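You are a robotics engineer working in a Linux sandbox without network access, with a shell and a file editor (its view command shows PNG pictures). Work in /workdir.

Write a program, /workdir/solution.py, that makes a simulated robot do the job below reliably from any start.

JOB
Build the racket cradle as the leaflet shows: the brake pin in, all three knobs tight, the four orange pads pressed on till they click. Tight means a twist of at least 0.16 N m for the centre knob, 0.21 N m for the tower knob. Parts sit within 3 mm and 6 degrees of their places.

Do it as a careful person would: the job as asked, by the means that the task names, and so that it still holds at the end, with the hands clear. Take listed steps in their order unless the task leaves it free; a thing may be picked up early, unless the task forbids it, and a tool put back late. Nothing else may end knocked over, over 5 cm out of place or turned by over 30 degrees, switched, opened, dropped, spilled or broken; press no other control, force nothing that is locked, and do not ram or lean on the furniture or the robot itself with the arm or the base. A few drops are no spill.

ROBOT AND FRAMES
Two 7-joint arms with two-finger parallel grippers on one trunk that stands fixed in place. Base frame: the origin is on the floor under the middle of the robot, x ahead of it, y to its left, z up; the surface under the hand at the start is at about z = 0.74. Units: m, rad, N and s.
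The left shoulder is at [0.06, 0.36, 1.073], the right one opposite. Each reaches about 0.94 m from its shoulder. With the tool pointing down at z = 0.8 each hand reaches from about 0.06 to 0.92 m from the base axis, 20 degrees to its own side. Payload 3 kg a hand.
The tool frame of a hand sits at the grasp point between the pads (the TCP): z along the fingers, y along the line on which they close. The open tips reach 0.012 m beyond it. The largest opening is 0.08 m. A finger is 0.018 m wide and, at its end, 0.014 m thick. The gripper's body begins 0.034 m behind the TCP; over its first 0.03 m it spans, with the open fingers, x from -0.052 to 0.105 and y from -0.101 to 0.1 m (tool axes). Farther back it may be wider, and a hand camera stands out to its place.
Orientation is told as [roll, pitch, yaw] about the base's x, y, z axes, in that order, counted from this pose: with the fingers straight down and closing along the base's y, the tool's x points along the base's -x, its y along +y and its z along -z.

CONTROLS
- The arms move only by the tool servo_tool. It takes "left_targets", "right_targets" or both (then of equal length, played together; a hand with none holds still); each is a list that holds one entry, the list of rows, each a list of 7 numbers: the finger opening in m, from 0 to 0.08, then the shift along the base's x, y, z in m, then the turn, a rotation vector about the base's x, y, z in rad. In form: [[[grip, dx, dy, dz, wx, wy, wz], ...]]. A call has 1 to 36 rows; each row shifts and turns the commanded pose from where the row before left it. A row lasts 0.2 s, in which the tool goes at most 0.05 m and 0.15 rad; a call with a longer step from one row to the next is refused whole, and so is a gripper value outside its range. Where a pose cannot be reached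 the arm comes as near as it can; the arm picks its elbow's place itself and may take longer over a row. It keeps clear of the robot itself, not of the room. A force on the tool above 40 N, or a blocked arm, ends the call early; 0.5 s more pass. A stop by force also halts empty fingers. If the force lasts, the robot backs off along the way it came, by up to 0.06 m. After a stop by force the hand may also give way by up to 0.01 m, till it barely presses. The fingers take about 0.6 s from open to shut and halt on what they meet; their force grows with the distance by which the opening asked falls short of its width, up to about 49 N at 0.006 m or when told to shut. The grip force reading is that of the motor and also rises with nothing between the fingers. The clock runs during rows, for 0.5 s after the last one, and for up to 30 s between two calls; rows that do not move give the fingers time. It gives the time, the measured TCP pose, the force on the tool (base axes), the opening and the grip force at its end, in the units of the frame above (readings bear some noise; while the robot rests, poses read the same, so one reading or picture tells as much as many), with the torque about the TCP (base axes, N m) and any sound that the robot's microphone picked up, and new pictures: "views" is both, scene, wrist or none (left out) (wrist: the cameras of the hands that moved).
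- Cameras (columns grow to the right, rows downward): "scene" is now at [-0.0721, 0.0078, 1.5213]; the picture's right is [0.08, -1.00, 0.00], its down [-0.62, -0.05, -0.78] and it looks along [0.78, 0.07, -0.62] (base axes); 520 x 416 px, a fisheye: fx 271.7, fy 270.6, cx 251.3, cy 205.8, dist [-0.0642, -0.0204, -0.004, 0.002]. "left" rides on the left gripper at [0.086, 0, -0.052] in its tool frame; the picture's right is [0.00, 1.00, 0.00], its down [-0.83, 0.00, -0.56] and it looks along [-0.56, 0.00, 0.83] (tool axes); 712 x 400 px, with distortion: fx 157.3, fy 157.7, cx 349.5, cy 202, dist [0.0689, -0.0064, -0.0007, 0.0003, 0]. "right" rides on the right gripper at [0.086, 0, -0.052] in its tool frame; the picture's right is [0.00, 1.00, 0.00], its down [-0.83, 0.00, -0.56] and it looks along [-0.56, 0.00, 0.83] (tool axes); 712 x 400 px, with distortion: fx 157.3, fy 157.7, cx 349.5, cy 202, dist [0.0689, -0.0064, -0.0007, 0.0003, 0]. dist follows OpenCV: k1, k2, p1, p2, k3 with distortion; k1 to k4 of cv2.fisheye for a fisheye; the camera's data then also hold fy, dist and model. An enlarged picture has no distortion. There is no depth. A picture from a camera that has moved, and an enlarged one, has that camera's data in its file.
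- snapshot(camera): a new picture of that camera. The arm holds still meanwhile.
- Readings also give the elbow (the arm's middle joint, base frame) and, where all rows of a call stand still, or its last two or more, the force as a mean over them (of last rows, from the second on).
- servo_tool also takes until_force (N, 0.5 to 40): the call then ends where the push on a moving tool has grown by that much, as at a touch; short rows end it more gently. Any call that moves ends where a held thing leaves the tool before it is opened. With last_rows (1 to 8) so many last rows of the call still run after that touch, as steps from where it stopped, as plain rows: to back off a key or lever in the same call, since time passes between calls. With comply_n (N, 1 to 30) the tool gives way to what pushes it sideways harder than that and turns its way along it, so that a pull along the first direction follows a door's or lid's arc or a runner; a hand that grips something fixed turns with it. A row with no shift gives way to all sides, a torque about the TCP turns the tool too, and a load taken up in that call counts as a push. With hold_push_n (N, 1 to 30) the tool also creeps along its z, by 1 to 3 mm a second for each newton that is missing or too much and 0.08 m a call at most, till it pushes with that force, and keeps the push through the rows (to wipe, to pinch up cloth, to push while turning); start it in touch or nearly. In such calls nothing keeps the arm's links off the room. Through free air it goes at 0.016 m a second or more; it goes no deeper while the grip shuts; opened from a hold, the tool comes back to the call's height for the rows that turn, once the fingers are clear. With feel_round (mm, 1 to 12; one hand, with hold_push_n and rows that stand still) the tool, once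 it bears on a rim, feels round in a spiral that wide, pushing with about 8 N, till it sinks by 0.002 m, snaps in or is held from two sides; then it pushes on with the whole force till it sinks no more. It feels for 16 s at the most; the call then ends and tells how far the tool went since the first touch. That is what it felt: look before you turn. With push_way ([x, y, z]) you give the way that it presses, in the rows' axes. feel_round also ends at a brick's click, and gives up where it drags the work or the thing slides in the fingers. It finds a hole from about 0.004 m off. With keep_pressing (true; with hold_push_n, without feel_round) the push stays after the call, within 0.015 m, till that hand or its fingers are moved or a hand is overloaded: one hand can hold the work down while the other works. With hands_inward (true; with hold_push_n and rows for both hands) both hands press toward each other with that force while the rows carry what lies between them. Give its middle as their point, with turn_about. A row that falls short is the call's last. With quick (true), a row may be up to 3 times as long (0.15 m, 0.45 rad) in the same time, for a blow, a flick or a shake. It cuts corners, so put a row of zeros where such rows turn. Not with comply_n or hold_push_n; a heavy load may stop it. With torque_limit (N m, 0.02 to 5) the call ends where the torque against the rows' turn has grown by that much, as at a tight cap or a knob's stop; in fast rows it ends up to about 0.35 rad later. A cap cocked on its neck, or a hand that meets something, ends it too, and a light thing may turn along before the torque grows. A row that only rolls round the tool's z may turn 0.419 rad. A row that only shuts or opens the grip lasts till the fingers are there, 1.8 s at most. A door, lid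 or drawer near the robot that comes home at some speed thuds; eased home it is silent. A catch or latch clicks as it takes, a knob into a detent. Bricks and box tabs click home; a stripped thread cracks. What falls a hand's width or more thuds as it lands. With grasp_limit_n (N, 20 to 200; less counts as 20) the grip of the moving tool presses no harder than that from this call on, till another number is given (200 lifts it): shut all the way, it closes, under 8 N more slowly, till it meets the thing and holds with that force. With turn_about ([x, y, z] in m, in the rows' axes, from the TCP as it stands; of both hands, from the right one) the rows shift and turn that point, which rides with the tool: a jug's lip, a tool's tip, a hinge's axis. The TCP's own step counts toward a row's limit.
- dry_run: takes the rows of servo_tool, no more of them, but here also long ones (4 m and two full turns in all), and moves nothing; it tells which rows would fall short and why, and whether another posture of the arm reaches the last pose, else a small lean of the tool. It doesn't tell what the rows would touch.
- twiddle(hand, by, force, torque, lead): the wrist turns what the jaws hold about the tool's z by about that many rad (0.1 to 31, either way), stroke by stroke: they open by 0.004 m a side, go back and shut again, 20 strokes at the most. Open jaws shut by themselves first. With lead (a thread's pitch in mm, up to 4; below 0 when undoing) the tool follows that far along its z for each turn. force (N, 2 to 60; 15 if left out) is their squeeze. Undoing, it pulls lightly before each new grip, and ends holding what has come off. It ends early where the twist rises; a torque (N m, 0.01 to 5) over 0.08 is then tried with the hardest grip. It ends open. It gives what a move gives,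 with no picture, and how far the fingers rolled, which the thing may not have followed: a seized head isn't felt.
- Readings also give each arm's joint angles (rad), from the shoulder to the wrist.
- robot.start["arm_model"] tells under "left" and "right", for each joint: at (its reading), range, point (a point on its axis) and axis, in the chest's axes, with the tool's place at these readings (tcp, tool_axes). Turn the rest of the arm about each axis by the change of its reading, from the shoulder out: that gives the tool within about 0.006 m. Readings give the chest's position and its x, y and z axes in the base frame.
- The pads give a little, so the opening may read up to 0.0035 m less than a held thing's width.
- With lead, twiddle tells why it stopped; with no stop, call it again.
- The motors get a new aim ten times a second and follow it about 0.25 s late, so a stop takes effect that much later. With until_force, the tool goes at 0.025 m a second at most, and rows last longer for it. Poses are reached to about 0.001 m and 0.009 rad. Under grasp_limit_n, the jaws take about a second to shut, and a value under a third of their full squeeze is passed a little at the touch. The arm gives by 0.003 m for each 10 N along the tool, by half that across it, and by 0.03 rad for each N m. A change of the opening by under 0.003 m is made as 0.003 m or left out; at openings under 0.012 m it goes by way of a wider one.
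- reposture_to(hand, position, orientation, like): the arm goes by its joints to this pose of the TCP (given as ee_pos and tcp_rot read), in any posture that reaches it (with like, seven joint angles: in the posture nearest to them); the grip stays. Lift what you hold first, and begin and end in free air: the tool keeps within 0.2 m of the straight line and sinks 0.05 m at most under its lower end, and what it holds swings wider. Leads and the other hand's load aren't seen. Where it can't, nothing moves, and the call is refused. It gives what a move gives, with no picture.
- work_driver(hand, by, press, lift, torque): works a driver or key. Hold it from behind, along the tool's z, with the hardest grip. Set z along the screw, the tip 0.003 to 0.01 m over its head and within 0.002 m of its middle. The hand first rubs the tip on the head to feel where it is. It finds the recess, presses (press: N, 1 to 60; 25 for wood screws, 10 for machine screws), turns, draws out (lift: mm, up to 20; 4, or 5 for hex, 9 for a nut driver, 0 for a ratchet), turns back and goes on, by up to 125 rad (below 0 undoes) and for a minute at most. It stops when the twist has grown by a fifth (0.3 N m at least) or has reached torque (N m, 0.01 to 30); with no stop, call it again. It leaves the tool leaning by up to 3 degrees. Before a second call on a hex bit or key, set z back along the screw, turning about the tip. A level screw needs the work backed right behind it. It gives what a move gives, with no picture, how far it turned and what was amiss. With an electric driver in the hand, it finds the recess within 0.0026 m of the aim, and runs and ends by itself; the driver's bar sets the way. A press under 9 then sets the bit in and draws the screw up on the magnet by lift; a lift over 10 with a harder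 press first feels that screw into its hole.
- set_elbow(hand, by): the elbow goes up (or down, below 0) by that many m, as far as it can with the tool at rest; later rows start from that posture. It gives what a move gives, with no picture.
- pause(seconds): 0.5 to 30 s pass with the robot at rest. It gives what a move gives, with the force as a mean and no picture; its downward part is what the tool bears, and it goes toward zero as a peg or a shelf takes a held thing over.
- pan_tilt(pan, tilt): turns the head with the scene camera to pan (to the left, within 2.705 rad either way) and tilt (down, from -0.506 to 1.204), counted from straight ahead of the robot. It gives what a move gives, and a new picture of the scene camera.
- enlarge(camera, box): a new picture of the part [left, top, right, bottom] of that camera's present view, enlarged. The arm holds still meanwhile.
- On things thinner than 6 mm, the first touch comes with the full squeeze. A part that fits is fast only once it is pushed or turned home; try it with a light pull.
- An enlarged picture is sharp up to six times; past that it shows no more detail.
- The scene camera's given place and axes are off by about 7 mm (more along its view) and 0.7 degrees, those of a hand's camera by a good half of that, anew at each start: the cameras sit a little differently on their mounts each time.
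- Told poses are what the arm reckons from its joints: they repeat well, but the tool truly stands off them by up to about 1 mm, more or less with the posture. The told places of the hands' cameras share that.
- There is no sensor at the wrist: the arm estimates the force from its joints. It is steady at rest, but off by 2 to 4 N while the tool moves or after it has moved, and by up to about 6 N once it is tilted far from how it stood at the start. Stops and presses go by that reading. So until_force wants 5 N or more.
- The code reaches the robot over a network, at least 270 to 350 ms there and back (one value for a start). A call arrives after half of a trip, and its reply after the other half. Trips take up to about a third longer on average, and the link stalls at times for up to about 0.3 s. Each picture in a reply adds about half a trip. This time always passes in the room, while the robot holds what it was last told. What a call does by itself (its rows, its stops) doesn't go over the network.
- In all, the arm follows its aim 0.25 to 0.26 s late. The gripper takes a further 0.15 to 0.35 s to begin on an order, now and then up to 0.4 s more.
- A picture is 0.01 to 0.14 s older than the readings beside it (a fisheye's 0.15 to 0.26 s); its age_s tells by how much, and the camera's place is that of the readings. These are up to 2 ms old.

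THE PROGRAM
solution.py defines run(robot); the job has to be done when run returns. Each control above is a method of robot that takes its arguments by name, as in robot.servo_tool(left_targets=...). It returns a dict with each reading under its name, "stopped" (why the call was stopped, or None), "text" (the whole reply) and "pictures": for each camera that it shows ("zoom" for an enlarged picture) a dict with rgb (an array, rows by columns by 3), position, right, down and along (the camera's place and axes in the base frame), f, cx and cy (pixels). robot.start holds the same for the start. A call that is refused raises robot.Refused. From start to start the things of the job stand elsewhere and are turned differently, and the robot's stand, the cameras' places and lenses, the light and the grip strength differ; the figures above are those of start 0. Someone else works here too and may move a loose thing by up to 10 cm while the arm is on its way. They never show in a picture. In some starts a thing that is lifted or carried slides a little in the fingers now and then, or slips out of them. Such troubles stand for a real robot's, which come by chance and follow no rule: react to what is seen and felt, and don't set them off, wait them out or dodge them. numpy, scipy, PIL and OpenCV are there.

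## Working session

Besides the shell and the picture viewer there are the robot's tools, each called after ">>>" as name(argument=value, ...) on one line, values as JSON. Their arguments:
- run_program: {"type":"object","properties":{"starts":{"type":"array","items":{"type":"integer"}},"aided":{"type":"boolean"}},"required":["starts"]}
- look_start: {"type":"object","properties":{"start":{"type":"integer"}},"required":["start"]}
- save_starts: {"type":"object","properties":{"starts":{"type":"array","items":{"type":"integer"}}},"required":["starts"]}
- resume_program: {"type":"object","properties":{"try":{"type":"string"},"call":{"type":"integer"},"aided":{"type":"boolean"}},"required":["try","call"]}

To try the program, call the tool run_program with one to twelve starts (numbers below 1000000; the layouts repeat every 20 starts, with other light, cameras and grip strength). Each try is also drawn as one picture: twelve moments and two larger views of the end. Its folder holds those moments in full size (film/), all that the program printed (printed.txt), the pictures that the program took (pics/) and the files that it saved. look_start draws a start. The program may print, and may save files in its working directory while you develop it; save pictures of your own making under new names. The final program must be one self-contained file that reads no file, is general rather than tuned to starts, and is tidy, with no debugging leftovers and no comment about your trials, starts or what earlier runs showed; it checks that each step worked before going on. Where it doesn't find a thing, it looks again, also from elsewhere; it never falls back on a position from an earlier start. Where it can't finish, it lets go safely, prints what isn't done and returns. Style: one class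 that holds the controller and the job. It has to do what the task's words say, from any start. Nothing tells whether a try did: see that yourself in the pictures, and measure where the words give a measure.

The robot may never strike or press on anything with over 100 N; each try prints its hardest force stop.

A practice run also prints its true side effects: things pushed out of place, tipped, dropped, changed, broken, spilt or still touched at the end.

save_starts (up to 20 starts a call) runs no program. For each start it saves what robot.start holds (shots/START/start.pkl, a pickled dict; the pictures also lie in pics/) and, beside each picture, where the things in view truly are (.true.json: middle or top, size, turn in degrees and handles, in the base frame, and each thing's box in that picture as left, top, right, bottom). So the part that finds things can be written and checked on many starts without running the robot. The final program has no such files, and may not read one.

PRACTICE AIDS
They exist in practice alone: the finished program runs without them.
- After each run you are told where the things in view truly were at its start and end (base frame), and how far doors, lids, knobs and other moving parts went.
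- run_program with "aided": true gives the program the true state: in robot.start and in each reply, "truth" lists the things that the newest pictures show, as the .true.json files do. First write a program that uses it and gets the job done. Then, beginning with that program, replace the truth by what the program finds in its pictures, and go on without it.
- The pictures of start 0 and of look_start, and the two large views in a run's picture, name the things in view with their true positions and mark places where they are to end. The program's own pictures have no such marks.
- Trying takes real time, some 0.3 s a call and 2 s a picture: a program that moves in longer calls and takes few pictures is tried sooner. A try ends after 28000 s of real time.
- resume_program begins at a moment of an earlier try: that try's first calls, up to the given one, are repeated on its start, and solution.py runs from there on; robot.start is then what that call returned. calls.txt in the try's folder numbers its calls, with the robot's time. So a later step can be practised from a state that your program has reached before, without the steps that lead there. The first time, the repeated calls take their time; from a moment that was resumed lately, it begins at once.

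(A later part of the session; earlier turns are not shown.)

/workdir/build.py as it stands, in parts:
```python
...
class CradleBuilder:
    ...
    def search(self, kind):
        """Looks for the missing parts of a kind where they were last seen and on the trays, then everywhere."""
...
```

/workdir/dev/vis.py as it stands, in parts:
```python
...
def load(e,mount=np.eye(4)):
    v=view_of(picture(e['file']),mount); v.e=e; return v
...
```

```bash
cd /workdir; export OMP_NUM_THREADS=1 OPENBLAS_NUM_THREADS=1; cat > /tmp/bar.py <<'EOF'
import re,glob,sys
for d in sorted(glob.glob('/workdir/runs/%s_start*'%sys.argv[1])):
    L=open(d+'/log.txt').read().split('\n'); out=[]; fc=False; step=None; seen=set()
    for l in L:
        s=l.strip()
        if s.startswith('=== STEP'): step=int(s.split()[2])
        if s.startswith('> square_bar'): step=99
        m=re.search(r'< track True (base|bar)\(([-\d.]+) ([-\d.]+) .*yaw ([-\d.]+)',l)
        if m and m[1]=='base': base=float(m[4]); fc=True
        elif m and fc:
            fc=False
            if step not in seen or step==99: seen.add(step); out.append('%d:%+.1f'%(step,(float(m[4])-base+90)%180-90))
    print(d[-3:],' '.join(out))
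EOF
python /tmp/bar.py 041; python /tmp/bar.py 035; n=$(grep -n "> square_bar" runs/041_start84/log.txt | tail -1 | cut -d: -f1); sed -n "$n,\$p" runs/041_start84/log.txt | grep -v "> track\|arm(" | cut -c1-230 | head -70; grep -n -B12 "finds no way" runs/041_start84/log.txt | cut -c1-230 | head -40
```

```text
113 2:-0.1 3:-0.2 4:-0.2 5:+0.1 6:+0.1 7:+0.1 8:+0.0 9:+0.0 10:+0.0 11:-1.1 12:-2.8 13:-2.7 14:-2.8 15:-2.6 99:-1.1 99:+0.0
114 2:-0.1 3:-0.1 4:-0.1 5:-0.2 6:-0.5 7:-0.4 8:-0.1 9:-0.2 10:-0.2 11:-1.1 12:-2.8 13:-1.5 14:-1.7 15:-2.2 99:-2.6 99:-0.1
116 2:+0.3 3:+0.3 4:+0.3 5:+0.3 6:+0.1 7:+0.2 8:+0.3 9:+0.3 10:+0.4 11:-1.1 12:-2.5 13:-2.6 14:-2.7 15:-1.4 99:-1.6 99:+0.1
119 2:+0.3 3:+0.0 4:-0.1 5:+0.0 6:+0.0 7:-0.1 8:-0.2 9:-0.2
121 2:+0.3 3:-0.1 4:-0.1 5:+0.0 6:+1.8 7:+1.6 8:+1.3 9:+1.3 10:+1.3 11:+0.0 12:-0.8 13:+0.8 14:-0.5 15:+1.5 99:+1.4 99:+0.1
t62 2:+0.0 3:+0.0 4:+0.0 5:+0.2 6:+0.9 7:+1.4 8:+1.4 9:+1.3 10:+1.5 11:+1.5 12:-1.5 13:-1.8 14:-1.6 15:+0.0 99:-1.1 99:-0.2
t67 2:-0.2 3:+0.2 4:+0.1 5:+0.2 6:+0.0 7:+0.2 8:+0.1 9:+0.1 10:+0.2 11:+0.0 12:+0.0 13:-0.2 14:-0.1 15:-0.1 99:-0.1
t73 2:-0.2 3:-0.2 4:-0.2 5:-0.1 6:-0.1 7:+0.2 8:+0.3 9:+0.3 10:+0.3 11:-0.2 12:-0.7 13:+0.0 14:-1.3 15:-1.7 99:-0.6 99:-0.3
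t84 2:+0.1 3:-0.1 4:-0.1 5:+0.0 6:+1.3 7:+1.3 8:+1.3 9:+1.4 10:+1.4 11:+1.1 12:+1.1 13:+1.1 14:+1.3 15:+1.1 99:+1.1 99:+1.1 99:+1.0 99:+0.9
t86 2:+0.4 3:-0.1 4:-0.1 5:-0.3 6:-0.4 7:-0.5 8:-0.5 9:-0.4 10:-0.7 11:-1.2 12:-2.9 13:-2.5 14:-2.1 15:-1.2 99:-1.0 99:-0.1
t94 2:-0.2 3:-0.2 4:-0.1 5:-0.2 6:-0.2 7:-0.1 8:-0.2 9:-0.1 10:-0.2 11:-0.3 12:-0.4 13:-0.4 14:-0.4 15:-0.4 99:-0.4 99:-0.4 99:-0.4 99:-0.4
t95 2:+0.2 3:+0.2 4:+0.2 5:+0.2 6:+0.2 7:+0.3 8:+0.2 9:+0.2 10:+0.2 11:-1.6 12:-2.5 13:-2.5 14:-2.5 15:-2.6 99:-1.5 99:+0.2
t62 2:+0.2 3:+0.0 4:+0.0 5:+0.2 6:+0.2 7:+0.0 8:+0.2 9:+0.2 10:+1.8 11:+0.7 12:+0.4 13:-0.5 14:-1.1 15:+0.0
t67 2:+0.4 3:+0.4 4:+0.4 5:+0.5 6:+0.3 7:+0.5 8:+0.6 9:+0.6 10:+0.7 11:-0.4 12:-1.2 13:-1.1 14:-2.2 15:-1.7
t73 2:-0.1 3:-0.1 4:-0.1 5:-0.2 6:-0.1 7:+0.0 8:-0.2 9:-0.1 10:-0.2 11:-0.2 12:-0.3 13:-0.2 14:-0.2 15:-0.3
t78 2:-0.1 3:-0.3 4:-0.1 5:-0.1 6:-0.6 7:-0.4 8:-0.5 9:-0.7 10:-0.5 11:-2.7 12:-2.7 13:-2.5 14:-2.6 15:-2.6
t84 2:+0.0 3:-0.1 4:+0.1 5:+0.0 6:-0.5 7:-0.6 8:-0.6 9:-0.2 10:-0.1 11:-0.5 12:-1.6 13:-0.9 14:-2.2 15:-2.7
t85 2:-0.3 3:-0.3 4:-0.3 5:-0.2 6:-0.4 7:-0.7 8:-0.7 9:-0.8 10:+0.5 11:+0.8 12:-3.1 13:-2.8 14:-2.7 15:-2.5
t86 2:+0.3 3:+0.2 4:+0.3 5:+0.6 6:+0.6 7:+0.6 8:+0.5 9:+0.6 10:+0.5 11:-1.7 12:-2.7 13:-2.6 14:-2.6 15:-2.1
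t94 2:-0.4 3:-0.4 4:-0.4 5:-0.4 6:-0.3 7:-0.4 8:-0.4 9:-0.3 10:-0.3 11:-0.5 12:-0.7 13:-0.6 14:-0.7 15:-0.7
t95 2:-0.1 3:-0.2 4:-0.2 5:-0.2 6:+0.1 7:-0.1 8:+0.1 9:+0.1 10:+0.1 11:-1.7 12:-2.5 13:-2.4 14:-2.4 15:-2.6
t96 2:+0.0 3:+0.4 4:+0.1 5:+0.1 6:+0.2 7:+0.2 8:+0.2 9:+0.1 10:+0.2 11:+0.2 12:+0.1 13:+0.0 14:+0.1 15:+0.1
t97 2:+0.4 3:+0.4 4:+0.5 5:+0.5 6:+0.6 7:+0.6 8:+0.5 9:+0.2 10:+0.5 11:+0.6 12:-0.5 13:-0.7 14:-0.2 15:-0.2
t99 2:-0.2 3:-0.1 4:-0.1 5:-0.1 6:-0.1 7:-0.1 8:-0.2 9:-0.1 10:-0.1 11:-0.4 12:-0.2 13:-0.3 14:-0.3 15:-0.3
> square_bar
  > find_cradle
    #958 t2247 servo_t r 5  (382.7 236.3 963.3 | yaw 105.0 slant 17.1) w0.0 F[0, 0, 0] Tz-0.10 q3 0.20 ey-137  
    #960 picture 180 square_bar/find_cradle
    < track True base(440.0 171.9 739.9 | yaw -149.6 lean 0.0) s0.71 
    < track True bar(440.7 171.7 788.9 | yaw 31.5 lean 0.3) s0.83 
  > nudge bar(440.7 171.7 788.9 | yaw 31.5 lean 0.3) s0.83 [[577.3, 255.0, 891.7], [304.5, 87.7, 891.7]] 47 -0.02
    > from_above [304.5, 87.7, 891.7] 47
    < from_above [right, (304.5 87.7 891.7 | yaw 30.0 slant 0.0)] 
    > straddle right (304.5 87.7 891.7 | yaw 30.0 slant 0.0) 47
      #961 t2252 servo_t r 10  (304.9 87.7 942.5 | yaw 29.9 slant 0.3) w47.1 F[1, 1, -2] Tz-0.08 q3 0.13 ey-269  
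      #962 t2253 servo_t r 2  (304.6 87.8 916.5 | yaw 30.2 slant 0.2) w47.1 F[1, 0, -1] Tz-0.02 q3 0.13 ey-255  
      #963 t2255 servo_t r 4 {'until_force': 7.0} (305.0 88.2 902.3 | yaw 30.2 slant 0.3) w47.1 F[2, 0, -1] Tz0.10 q3 0.13 ey-248  
      #964 t2256 servo_t r 5 {'until_force': 7.0} (303.9 88.0 891.0 | yaw 29.7 slant 0.2) w47.1 F[1, -1, -1] Tz0.02 q3 0.12 ey-242  
    < straddle True 
    #965 t2259 servo_t r 1 {'grasp_limit_n': 20} (303.8 88.2 891.2 | yaw 29.7 slant 0.2) w31.5 F[1, 0, -1] Tz-0.04 q3 0.12 ey-242  
    #966 t2260 servo_t r 3 {'until_force': 15} (303.9 88.4 891.1 | yaw 28.7 slant 0.4) w31.5 F[4, -7, -1] Tz0.19 q3 0.12 ey-242  
    #967 t2262 servo_t r 1 {'grasp_limit_n': 200} (303.9 88.4 891.1 | yaw 28.6 slant 0.4) w47.5 F[0, 0, -2] Tz0.00 q3 0.12 ey-242  
    #968 t2264 servo_t r 3  (301.9 90.4 916.7 | yaw 28.6 slant 0.4) w47.5 F[1, 1, -1] Tz-0.13 q3 0.13 ey-255  
  > find_cradle
    #969 t2265 servo_t r 1  (301.8 90.8 934.0 | yaw 28.6 slant 0.3) w47.5 F[0, 0, -1] Tz-0.13 q3 0.14 ey-264  
    #970 t2266 servo_t r 5  (484.0 194.4 986.8 | yaw 15.1 slant 0.5) w47.5 F[-1, 0, 0] Tz-0.04 q3 0.06 ey-178  
    #972 picture 181 square_bar/find_cradle
    < track True base(440.1 172.0 739.9 | yaw -149.7 lean 0.0) s0.71 
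    < track True bar(440.5 172.0 788.9 | yaw 31.4 lean 0.3) s0.83 
  > nudge bar(440.5 172.0 788.9 | yaw 31.4 lean 0.3) s0.83 [[577.2, 255.1, 891.7], [304.1, 88.2, 891.6]] 47 -0.04
    > from_above [304.1, 88.2, 891.6] 47
    < from_above [right, (304.1 88.2 891.6 | yaw 30.0 slant 0.0)] 
    > straddle right (304.1 88.2 891.6 | yaw 30.0 slant 0.0) 47
      #973 t2271 servo_t r 5  (304.8 88.7 934.4 | yaw 29.9 slant 0.3) w47.5 F[1, 0, -1] Tz-0.19 q3 0.17 ey-265  
      #974 t2273 servo_t r 1  (303.4 88.4 916.6 | yaw 29.9 slant 0.3) w47.5 F[0, 0, -1] Tz-0.15 q3 0.17 ey-256  
      #975 t2275 servo_t r 4 {'until_force': 7.0} (303.4 87.7 901.4 | yaw 29.9 slant 0.3) w47.5 F[0, 1, -2] Tz-0.07 q3 0.17 ey-250  
      #976 t2276 servo_t r 4 {'until_force': 7.0} (304.8 87.6 891.3 | yaw 29.9 slant 0.2) w47.5 F[1, 0, -1] Tz0.05 q3 0.16 ey-243  
    < straddle True 
    #977 t2279 servo_t r 1 {'grasp_limit_n': 20} (304.5 88.4 891.4 | yaw 29.9 slant 0.2) w31.5 F[0, -1, -1] Tz0.13 q3 0.17 ey-243  
    #978 t2280 servo_t r 5 {'until_force': 15} (304.5 89.3 891.5 | yaw 28.0 slant 0.5) w31.5 F[5, -12, 2] Tz0.18 q3 0.16 ey-242  
    #979 t2282 servo_t r 1 {'grasp_limit_n': 200} (304.5 89.3 891.4 | yaw 27.9 slant 0.4) w47.5 F[1, 0, -1] Tz0.08 q3 0.16 ey-243  
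    #980 t2284 servo_t r 3  (302.0 93.4 917.0 | yaw 27.9 slant 0.4) w47.5 F[1, 0, -1] Tz-0.15 q3 0.17 ey-253  
  > find_cradle
    #981 t2285 servo_t r 1  (302.0 93.6 933.3 | yaw 27.9 slant 0.3) w47.5 F[1, 0, 0] Tz-0.12 q3 0.18 ey-261  
    #982 t2286 servo_t r 5  (484.2 194.6 987.5 | yaw 15.0 slant 0.3) w47.5 F[2, 0, 0] Tz-0.09 q3 0.10 ey-181  
    #984 picture 182 square_bar/find_cradle
    TRUE arm (552, 238, 879) y31 t0; support (321, 99, 888) y-150 t0; pin (393, 144, 793) y22 t0; knob (578, 254, 882) y98 t0; support (560, 244, 888) y28 t0; pad (314, 198, 905) y80 t0; knob (440, 172, 810) y-18 t0; arm (330, 105
    < track True base(440.1 172.3 739.9 | yaw -149.8 lean 0.0) s0.71 
    < track True bar(440.5 172.4 788.9 | yaw 31.2 lean 0.3) s0.83 
  > nudge bar(440.5 172.4 788.9 | yaw 31.2 lean 0.3) s0.83 [[577.4, 255.0, 891.7], [303.9, 89.0, 891.6]] 47 -0.06
    > from_above [303.9, 89.0, 891.6] 47
    < from_above [right, (303.9 89.0 891.6 | yaw 30.0 slant 0.0)] 
    > straddle right (303.9 89.0 891.6 | yaw 30.0 slant 0.0) 47
      #985 t2291 servo_t r 5  (304.3 90.0 934.8 | yaw 29.9 slant 0.0) w47.5 F[1, 0, -2] Tz-0.07 q3 0.21 ey-265  
      #986 t2292 servo_t r 1  (304.3 89.2 916.7 | yaw 29.9 slant 0.0) w47.5 F[0, 0, -1] Tz-0.02 q3 0.21 ey-257  
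      #987 t2294 servo_t r 4 {'until_force': 7.0} (304.4 88.4 901.4 | yaw 29.9 slant 0.0) w47.5 F[1, 0, -1] Tz-0.01 q3 0.20 ey-250  
      #988 t2296 servo_t r 4 {'until_force': 7.0} (303.7 88.5 891.4 | yaw 29.9 slant 0.0) w47.5 F[1, 0, -2] Tz0.02 q3 0.20 ey-245  
    < straddle True 
    #989 t2298 servo_t r 1 {'grasp_limit_n': 20} (303.6 88.7 891.5 | yaw 30.3 slant 0.0) w31.5 F[1, 0, 0] Tz-0.02 q3 0.20 ey-245  
    #990 t2300 servo_t r 7 {'until_force': 15} (301.3 92.1 891.4 | yaw 26.8 slant 0.2) w31.5 F[6, -10, 0] Tz-0.01 q3 0.20 ey-242  
    #991 t2302 servo_t r 1 {'grasp_limit_n': 200} (301.3 92.0 891.4 | yaw 26.7 slant 0.2) w47.5 F[0, 1, -1] Tz-0.14 q3 0.20 ey-243  
    #992 t2303 servo_t r 3  (298.6 96.0 916.2 | yaw 26.7 slant 0.2) w47.5 F[1, 0, -1] Tz-0.24 q3 0.21 ey-253  
  > find_cradle
    #993 t2305 servo_t r 1  (298.5 96.1 934.4 | yaw 26.7 slant 0.2) w47.5 F[1, 0, -1] Tz-0.15 q3 0.22 ey-262  
    #994 t2307 servo_t r 5  (477.0 211.0 986.3 | yaw 26.8 slant 0.1) w47.5 F[0, 0, -1] Tz-0.14 q3 0.16 ey-176  
    #996 picture 183 square_bar/find_cradle
    TRUE arm (552, 237, 879) y30 t0; knob (578, 253, 882) y97 t0; support (560, 243, 888) y27 t0; pad (566, 143, 905) y-150 t0; pad (477, 295, 905) y134 t0; support (318, 102, 888) y-151 t0; pad (313, 201, 905) y79 t0; base (439, 
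    < track True base(438.6 172.8 739.9 | yaw -150.7 lean 0.0) s0.71 
    < track True bar(438.9 172.7 788.9 | yaw 30.2 lean 0.3) s0.83 
  > nudge bar(438.9 172.7 788.9 | yaw 30.2 lean 0.3) s0.83 [[577.2, 252.8, 891.9], [300.7, 91.6, 891.3]] 47 -0.07
    > from_above [300.7, 91.6, 891.3] 47
    < from_above [right, (300.7 91.6 891.3 | yaw 30.0 slant 0.0)] 
    > straddle right (300.7 91.6 891.3 | yaw 30.0 slant 0.0) 47
      #997 t2311 servo_t r 5  (300.5 91.1 934.0 | yaw 29.8 slant 0.5) w47.5 F[0, 0, -1] Tz-0.02 q3 0.25 ey-266  
2372-      #479 t1035 servo_t r 3  (399.6 335.2 849.2 | yaw -60.0 slant 17.1) w46.0 F[0, 0, 0] Tz0.10 q3 0.01 ey-97  
2373-      #481 picture 105 fetch/inspect
2374-      > notice rec [support]
2375-      #482 t1038 servo_t r 1  (399.1 335.3 883.1 | yaw -60.0 slant 17.1) w46.0 F[-1, 0, 0] Tz0.01 q3 0.01 ey-104  
2376-      #483 t1039 servo_t r 2  (406.5 305.9 884.5 | yaw -44.8 slant 17.4) w46.0 F[1, 0, -1] Tz0.02 q3 0.07 ey-119  
2377-      #485 picture 106 fetch/inspect
2378-    < inspect support(359.1 378.6 748.0 | yaw -88.6 lean 0.2) s0.70 support(359.1 378.6 748.0 | yaw -88.6 lean 0.2) s0.70 cpu 1.1
2379-    > take support(359.1 378.6 748.0 | yaw -88.6 lean 0.2) s0.70 plan[right c1.56 take(358.9 388.6 762.8 | yaw 91.4 slant 11.5) w26 o40 early1.3 seat(305.2 86.7 861.3 | yaw -148.1 lean 0.3)]
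2380-      > grip support(359.1 378.6 748.0 | yaw -88.6 lean 0.2) s0.70 plan[right c1.56 take(358.9 388.6 762.8 | yaw 91.4 slant 11.5) w26 o40 early1.3 seat(305.2 86.7 861.3 | yaw -148.1 lean 0.3)]
2381-        > relax right
2382-          #486 t1044 servo_t r 7  (378.5 252.6 924.5 | yaw -45.1 slant 17.4) w39.9 F[0, -2, -1] Tz-0.10 q3 0.07 ey-161  
2383-        < relax True 
2384:        ! RuntimeError the right arm finds no way
2385:      ! RuntimeError the right arm finds no way
2386:    ! RuntimeError the right arm finds no way
2387:  ! RuntimeError the right arm finds no way
```

```bash
cd /workdir; for s in 84 121 62; do a=$(grep -n "=== STEP 5" runs/041_start$s/log.txt | tail -1 | cut -d: -f1); b=$(grep -n "=== STEP 6" runs/041_start$s/log.txt | head -1 | cut -d: -f1); echo "== $s"; sed -n "$a,${b}p" runs/041_start$s/log.txt | sed -n '/> insert/,$p' | grep -v "> track\|picture" | cut -c1-250; done
```

```text
== 84
  > insert right bar(441.1 172.6 788.9 | yaw 30.9 lean 0.4) s0.83 (-149.0 0.0 12.0 | yaw -0.0 lean 0.0)
    > aim_at right bar(441.1 172.6 788.9 | yaw 30.9 lean 0.4) s0.83 [313.3, 96.1, 890.3] (314.5 95.3 962.8 | yaw 31.1 slant 0.5)
      #347 t784 servo_t r 3  (535.1 -235.8 874.4 | yaw 43.5 slant 0.1) w31.9 F[1, -1, -4] Tz-0.07 q3 0.36 ey-347  
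      #348 t787 repostu r 0  (370.1 129.4 977.9 | yaw 31.3 slant 0.5) w31.9 F[1, 0, -1] Tz-0.03 q3 0.03 ey-241  
      TRUE block (370, 129, 955) y31 t0
      < track True bar(441.8 172.2 788.9 | yaw 30.5 lean 0.5) s0.83 
    #351 t790 servo_t r 3  (313.2 94.3 957.3 | yaw 30.8 slant 0.9) w31.9 F[0, 1, -2] Tz0.02 q3 0.06 ey-271  
    > measure_grasp right
      TRUE block (314, 94, 935) y30 t1
    < measure_grasp  (313.5 95.0 910.3 | yaw 30.7 lean 0.4) in tool [ 0.54  0.22 47.41] [0.2 0.4 0.1] bias [-0.6  0.   0.5] 
    #354 t794 servo_t r 2  (312.6 95.2 951.2 | yaw 30.3 slant 1.3) w31.9 F[2, -1, -1] Tz-0.03 q3 0.06 ey-268  
    #355 t795 servo_t r 4 {'until_force': 7.0} (313.3 95.3 940.7 | yaw 30.4 slant 1.1) w31.9 F[0, 0, -2] Tz0.00 q3 0.07 ey-262  
    #356 t798 servo_t r 36 {'until_force': 7.0} (313.9 95.6 920.9 | yaw 30.4 slant 1.1) w31.9 F[0, -1, 0] Tz0.09 q3 0.07 ey-252 stopped in row 12 (right hand): TOUCH 
    #357 t800 servo_t r 34 {'until_force': 12} (314.1 95.7 920.5 | yaw 30.4 slant 1.1) w31.9 F[1, 0, -3] Tz0.04 q3 0.07 ey-252 stopped in row 5 (right hand): TOUCH 
    #358 t822 servo_t r 2 {'hold_push_n': 8, 'feel_round': 4, 'push_way': [0, 0, -1]} (314.5 91.0 854.0 | yaw 29.0 slant 1.1) w31.9 F[0, 0, 7] Tz-0.06 q3 0.07 ey-218  the right tool went since the first touch: [0.0011, -0.0045, -0.001]
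    > let_go right 35
      #359 t824 servo_t r 1  (315.0 91.7 855.4 | yaw 29.0 slant 1.1) w46.0 F[0, 0, 0] Tz-0.04 q3 0.07 ey-219  
      #360 t826 servo_t r 3  (313.7 90.1 884.9 | yaw 29.0 slant 0.7) w46.0 F[0, 1, -2] Tz0.05 q3 0.08 ey-236  
    < let_go block(314.4 91.7 806.6 | yaw 28.9 lean 0.6) s0.83 
  < insert block(314.4 91.7 806.6 | yaw 28.9 lean 0.6) s0.83 
  > secure block(314.4 91.7 806.6 | yaw 28.9 lean 0.6) s0.83 (-149.0 0.0 12.0 | yaw 180.0 lean 0.0)
    > height_over block(314.4 91.7 806.6 | yaw 28.9 lean 0.6) s0.83
      #361 t827 servo_t r 1  (314.1 90.3 909.5 | yaw 29.0 slant 0.7) w46.0 F[0, 0, 0] Tz-0.02 q3 0.09 ey-249  
      #362 t828 servo_t r 3  (431.4 66.0 908.6 | yaw 30.1 slant 0.2) w46.0 F[1, 1, 0] Tz-0.01 q3 0.03 ey-236  
      #363 t829 servo_t r 1  (431.3 66.5 902.7 | yaw 30.0 slant 0.2) w46.0 F[0, -1, 0] Tz0.01 q3 0.03 ey-234  
      TRUE ring (441, 172, 784) y110 t0; block (316, 93, 826) y30 t0; bar (441, 171, 839) y-148 t0; knob (441, 172, 810) y-17 t0; block (567, 250, 826) y-148 t0; pin (394, 143, 793) y23 t4
      < track True bar(441.3 171.6 788.9 | yaw 31.7 lean 0.4) s0.83 
    < height_over 0.03 block(315.1 93.5 800.5 | yaw 30.0 lean 0.2) s0.83 
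< mount  cpu 2.6
> recover
> mount arm bar(441.3 171.6 788.9 | yaw 31.7 lean 0.4) s0.83 (160.0 0.0 62.0 | yaw 0.0 lean 0.0)
  === STEP 6 arm resume at call 365 cpu 42
== 121
  > insert right bar(576.9 126.7 788.9 | yaw 129.8 lean 0.9) s0.83 (-149.0 0.0 12.0 | yaw 180.0 lean 0.0)
    > aim_at right bar(576.9 126.7 788.9 | yaw 129.8 lean 0.9) s0.83 [672.1, 12.4, 892.1] (670.9 14.7 964.7 | yaw -49.9 slant 1.1)
      #350 t801 servo_t r 6  (595.7 -307.9 948.4 | yaw 21.7 slant 0.6) w32.0 F[-2, -1, -3] Tz0.06 q3 -0.39 ey-331  
      #351 t804 repostu r 0  (690.6 -7.9 979.7 | yaw -49.7 slant 1.2) w32.0 F[-1, 0, -1] Tz0.25 q3 -0.02 ey-235  
      TRUE block (691, -8, 957) y130 t1
      < track True bar(577.0 127.5 788.9 | yaw 129.6 lean 0.8) s0.83 
    #354 t807 servo_t r 2  (670.4 15.1 961.7 | yaw -50.2 slant 0.9) w32.0 F[-2, -1, -2] Tz0.07 q3 -0.02 ey-226  
    > measure_grasp right
      TRUE block (670, 15, 939) y130 t1
    < measure_grasp  (670.1 13.8 914.0 | yaw -50.7 lean 0.8) in tool [-0.06 -0.73 47.49] [0.4 0.1 0.5] bias [-0.6 -0.   0.5] 
    #357 t810 servo_t r 2  (670.5 14.8 953.2 | yaw -49.7 slant 1.1) w32.0 F[-3, -1, -2] Tz0.20 q3 -0.02 ey-226  
    #358 t812 servo_t r 3 {'until_force': 7.0} (671.4 15.0 945.0 | yaw -50.2 slant 1.1) w32.0 F[-2, 0, -3] Tz0.04 q3 -0.02 ey-224  
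    #359 t816 servo_t r 36 {'until_force': 7.0} (672.0 14.5 920.4 | yaw -50.0 slant 1.4) w32.0 F[0, -1, 0] Tz0.07 q3 -0.02 ey-221 stopped in row 16 (right hand): TOUCH 
    #360 t818 servo_t r 32 {'until_force': 12} (672.1 14.0 915.3 | yaw -50.1 slant 1.2) w32.0 F[-1, 0, -1] Tz0.25 q3 -0.02 ey-220 stopped in row 7 (right hand): TOUCH 
    #361 t839 servo_t r 2 {'hold_push_n': 8, 'feel_round': 4, 'push_way': [0, 0, -1]} (675.7 15.0 851.5 | yaw -48.9 slant 1.1) w32.0 F[3, -5, 6] Tz0.15 q3 -0.02 ey-211  the right tool went since the first touch: [0.0031, 0.0012, -0.0022]
    > let_go right 35
      #362 t841 servo_t r 1  (675.7 15.6 853.2 | yaw -48.9 slant 1.2) w46.0 F[-2, 1, 1] Tz0.06 q3 -0.02 ey-211  
      #363 t843 servo_t r 3  (672.5 17.1 881.0 | yaw -48.9 slant 0.9) w46.0 F[-2, -1, 0] Tz0.08 q3 -0.02 ey-214  
    < let_go block(676.0 14.2 804.0 | yaw -49.5 lean 0.8) s0.81 
  < insert block(676.0 14.2 804.0 | yaw -49.5 lean 0.8) s0.81 
  > secure block(676.0 14.2 804.0 | yaw -49.5 lean 0.8) s0.81 (-149.0 0.0 12.0 | yaw 180.0 lean 0.0)
    > height_over block(676.0 14.2 804.0 | yaw -49.5 lean 0.8) s0.81
      #364 t844 servo_t r 1  (672.7 17.1 912.0 | yaw -48.9 slant 0.9) w46.0 F[-2, 0, 1] Tz0.07 q3 -0.02 ey-218  
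      #365 t852 repostu r 0  (676.1 5.9 911.1 | yaw -134.9 slant 0.2) w46.0 F[0, 1, 0] Tz0.15 q3 0.05 ey-230  
      #366 t853 servo_t r 1  (676.1 6.0 906.4 | yaw -135.0 slant 0.2) w46.0 F[0, 0, 0] Tz0.16 q3 0.05 ey-230  
      TRUE ring (577, 127, 784) y103 t0; bar (577, 127, 839) y-49 t0; block (478, 240, 826) y-48 t0; pin (541, 169, 793) y103 t2; block (676, 16, 826) y129 t0
      < track True bar(576.1 127.4 788.9 | yaw 131.5 lean 0.2) s0.83 
    < height_over -0.36 block(675.5 15.7 800.4 | yaw -50.5 lean 0.3) s0.81 
< mount  cpu 2.8
> recover
> mount arm bar(576.1 127.4 788.9 | yaw 131.5 lean 0.2) s0.83 (160.0 0.0 62.0 | yaw 0.0 lean 0.0)
  === STEP 6 arm resume at call 368 cpu 40
== 62
  > insert left bar(550.4 130.2 789.1 | yaw 169.4 lean 0.7) s0.85 (-149.0 -0.0 12.0 | yaw 0.0 lean 0.0)
    > aim_at left bar(550.4 130.2 789.1 | yaw 169.4 lean 0.7) s0.85 [696.7, 103.0, 891.8] (695.5 103.0 964.1 | yaw -10.7 slant 11.9)
      #305 t722 servo_t l 3  (487.1 -264.4 869.3 | yaw -92.7 slant 11.2) w31.9 F[-1, 1, -1] Tz-0.15 q3 0.05 ey132  
      #306 t725 repostu l 0  (760.3 92.0 979.1 | yaw -10.9 slant 11.8) w31.9 F[1, 0, 0] Tz-0.09 q3 0.01 ey271  
      TRUE block (758, 90, 957) y169 t1
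      < track True bar(550.2 131.0 789.1 | yaw 169.5 lean 0.8) s0.85 
    #309 t729 servo_t l 3  (695.1 104.1 961.8 | yaw -10.3 slant 12.0) w31.9 F[0, 2, 0] Tz-0.08 q3 0.01 ey282  
    > measure_grasp left
      TRUE block (694, 104, 939) y170 t1
    < measure_grasp  (695.3 104.2 914.3 | yaw 169.8 lean 0.9) in tool [9.740e+00 1.000e-02 4.627e+01] [ 17.3  -0.2 179.1] bias [ 0.1  0.  -0.1] 
    #312 t732 servo_t l 2  (694.6 104.3 954.1 | yaw -10.8 slant 12.0) w31.9 F[-2, -1, -2] Tz0.06 q3 0.01 ey281  
    #313 t734 servo_t l 4 {'until_force': 7.0} (695.4 103.3 943.8 | yaw -10.5 slant 12.0) w31.9 F[-2, 0, 0] Tz0.04 q3 0.01 ey280  
    #314 t738 servo_t l 36 {'until_force': 7.0} (696.2 102.9 920.8 | yaw -10.5 slant 12.1) w31.9 F[1, 0, 2] Tz-0.04 q3 0.01 ey276 stopped in row 15 (left hand): TOUCH 
    #315 t740 servo_t l 33 {'until_force': 12} (696.8 102.7 917.9 | yaw -10.5 slant 12.4) w31.9 F[1, 0, 5] Tz-0.12 q3 0.00 ey275 stopped in row 7 (left hand): TOUCH 
    #316 t750 servo_t l 2 {'hold_push_n': 8, 'feel_round': 4, 'push_way': [0, 0, -1]} (698.3 105.1 849.2 | yaw -10.5 slant 10.5) w31.9 F[-1, 2, 3] Tz-0.06 q3 0.01 ey268 stopped in row 2 (left hand): it sank and bears again, or is held from two sides 
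    > let_go left 35
      #317 t752 servo_t l 1  (698.1 105.0 849.2 | yaw -10.5 slant 10.2) w46.0 F[-2, 2, 4] Tz-0.06 q3 0.02 ey268  
      #318 t753 servo_t l 3  (698.5 105.1 883.5 | yaw -10.5 slant 10.0) w46.0 F[-1, 1, 2] Tz-0.19 q3 0.02 ey273  
    < let_go block(697.1 104.8 801.9 | yaw 169.6 lean 0.9) s0.76 
  < insert block(697.1 104.8 801.9 | yaw 169.6 lean 0.9) s0.76 
  > secure block(697.1 104.8 801.9 | yaw 169.6 lean 0.9) s0.76 (-149.0 0.0 12.0 | yaw 180.0 lean 0.0)
    > height_over block(697.1 104.8 801.9 | yaw 169.6 lean 0.9) s0.76
      #319 t754 servo_t l 1  (698.2 105.2 913.0 | yaw -10.5 slant 10.0) w46.0 F[0, 3, -1] Tz-0.06 q3 0.02 ey277  
      #320 t756 servo_t l 3  (794.0 164.6 913.5 | yaw -15.0 slant 0.3) w46.0 F[-2, 0, 2] Tz-0.05 q3 0.04 ey289  
      #321 t757 servo_t l 1  (794.7 163.8 907.3 | yaw -14.9 slant 0.4) w46.0 F[-1, 0, 1] Tz-0.04 q3 0.03 ey288  
      TRUE ring (549, 130, 784) y87 t0; block (402, 156, 826) y-10 t0; bar (549, 130, 839) y170 t0; block (696, 104, 826) y170 t0; pin (496, 141, 793) y124 t0
      < track True bar(549.1 132.1 789.0 | yaw 169.7 lean 0.2) s0.85 
    < height_over 0.04 block(696.4 104.7 800.6 | yaw 170.5 lean 0.1) s0.76 
< mount  cpu 2.9
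> recover
> mount arm bar(549.1 132.1 789.0 | yaw 169.7 lean 0.2) s0.85 (160.0 0.0 62.0 | yaw 0.0 lean 0.0)
  === STEP 6 arm resume at call 323 cpu 33
```

```bash
cd /workdir; export OMP_NUM_THREADS=1 OPENBLAS_NUM_THREADS=1; cat > /tmp/kn.py <<'EOF'
import pickle,glob,re,sys,numpy as np
for d in sorted(glob.glob('/workdir/runs/%s_start*'%sys.argv[1])):
    S=pickle.load(open(d+'/shots.pkl','rb')); L=open(d+'/log.txt').read().split('\n'); out=[]
    def yaw(call,p,after):
        for e in (S if after else S[::-1]):
            if (e['call']>call)==after:
                k=[t for t in e['truth'] if t['name']=='tower knob' and np.hypot(*(np.array(t['centre'][:2])*1e3-p))<25]
                b=[t for t in e['truth'] if t['name']=='turntable bar']
                if k and b: return (k[0]['yaw']-b[0]['yaw'])%360
    pend=None
    for l in L:
        m=re.search(r"#(\d+) t\d+ twiddle . 0 \{'by': ([-\d.]+).*?\} \(([-\d.]+) ([-\d.]+).*?(fingers rolled: [-\d.]+)",l)
        if not m: continue
        c,p=int(m[1]),np.array([float(m[3]),float(m[4])])
        if float(m[2])<0: pend=yaw(c,p,False); out.append('| before %d slack %+d'%(pend,(yaw(c,p,True)-pend+180)%360-180))
        elif pend is not None:
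            out.append(m[5].split()[-1])
            if 'torque asked' in l: out.append('after %+d'%((yaw(c,p,True)-pend+180)%360-180)); pend=None
    print(d[-3:],' '.join(out))
EOF
python /tmp/kn.py 041
```

```text
113 | before 306 slack +77 1.553 after -7
114 | before 291 slack +59 0.733 after +4 | before 193 slack +54 2.007 1.187 after -6
116 
119 
121 
t62 | before 114 slack +52 0.82 after +3 | before 263 slack +73 1.396 after -2
t67 | before 267 slack +76 1.396 after -6 | before 345 slack +75 2.007 0.017 after -6 | before 339 slack +51 0.541 after +9
t73 | before 321 slack +64 2.007 0.384 after -12
t84 | before 266 slack +75 1.396 after -3 | before 263 slack +73 1.379 after +6
t86 | before 4 slack +68 1.396 after +0
t94 
t95 | before 342 slack +75 2.007 0.175 after -3
```

```bash
cd /workdir && ls && wc -l src/*.py
```

```text
build.py
dev
pics
runs
shots
solution.py
src
src_v023
src_v025
src_v027
src_v029
src_v033
src_v034
src_v035
src_v036
src_v038
start0
   185 src/a_geometry.py
   128 src/b_models.py
   188 src/c_edges.py
   357 src/d_finding.py
   270 src/e_reach.py
  1235 src/f_job.py
  2363 total
```

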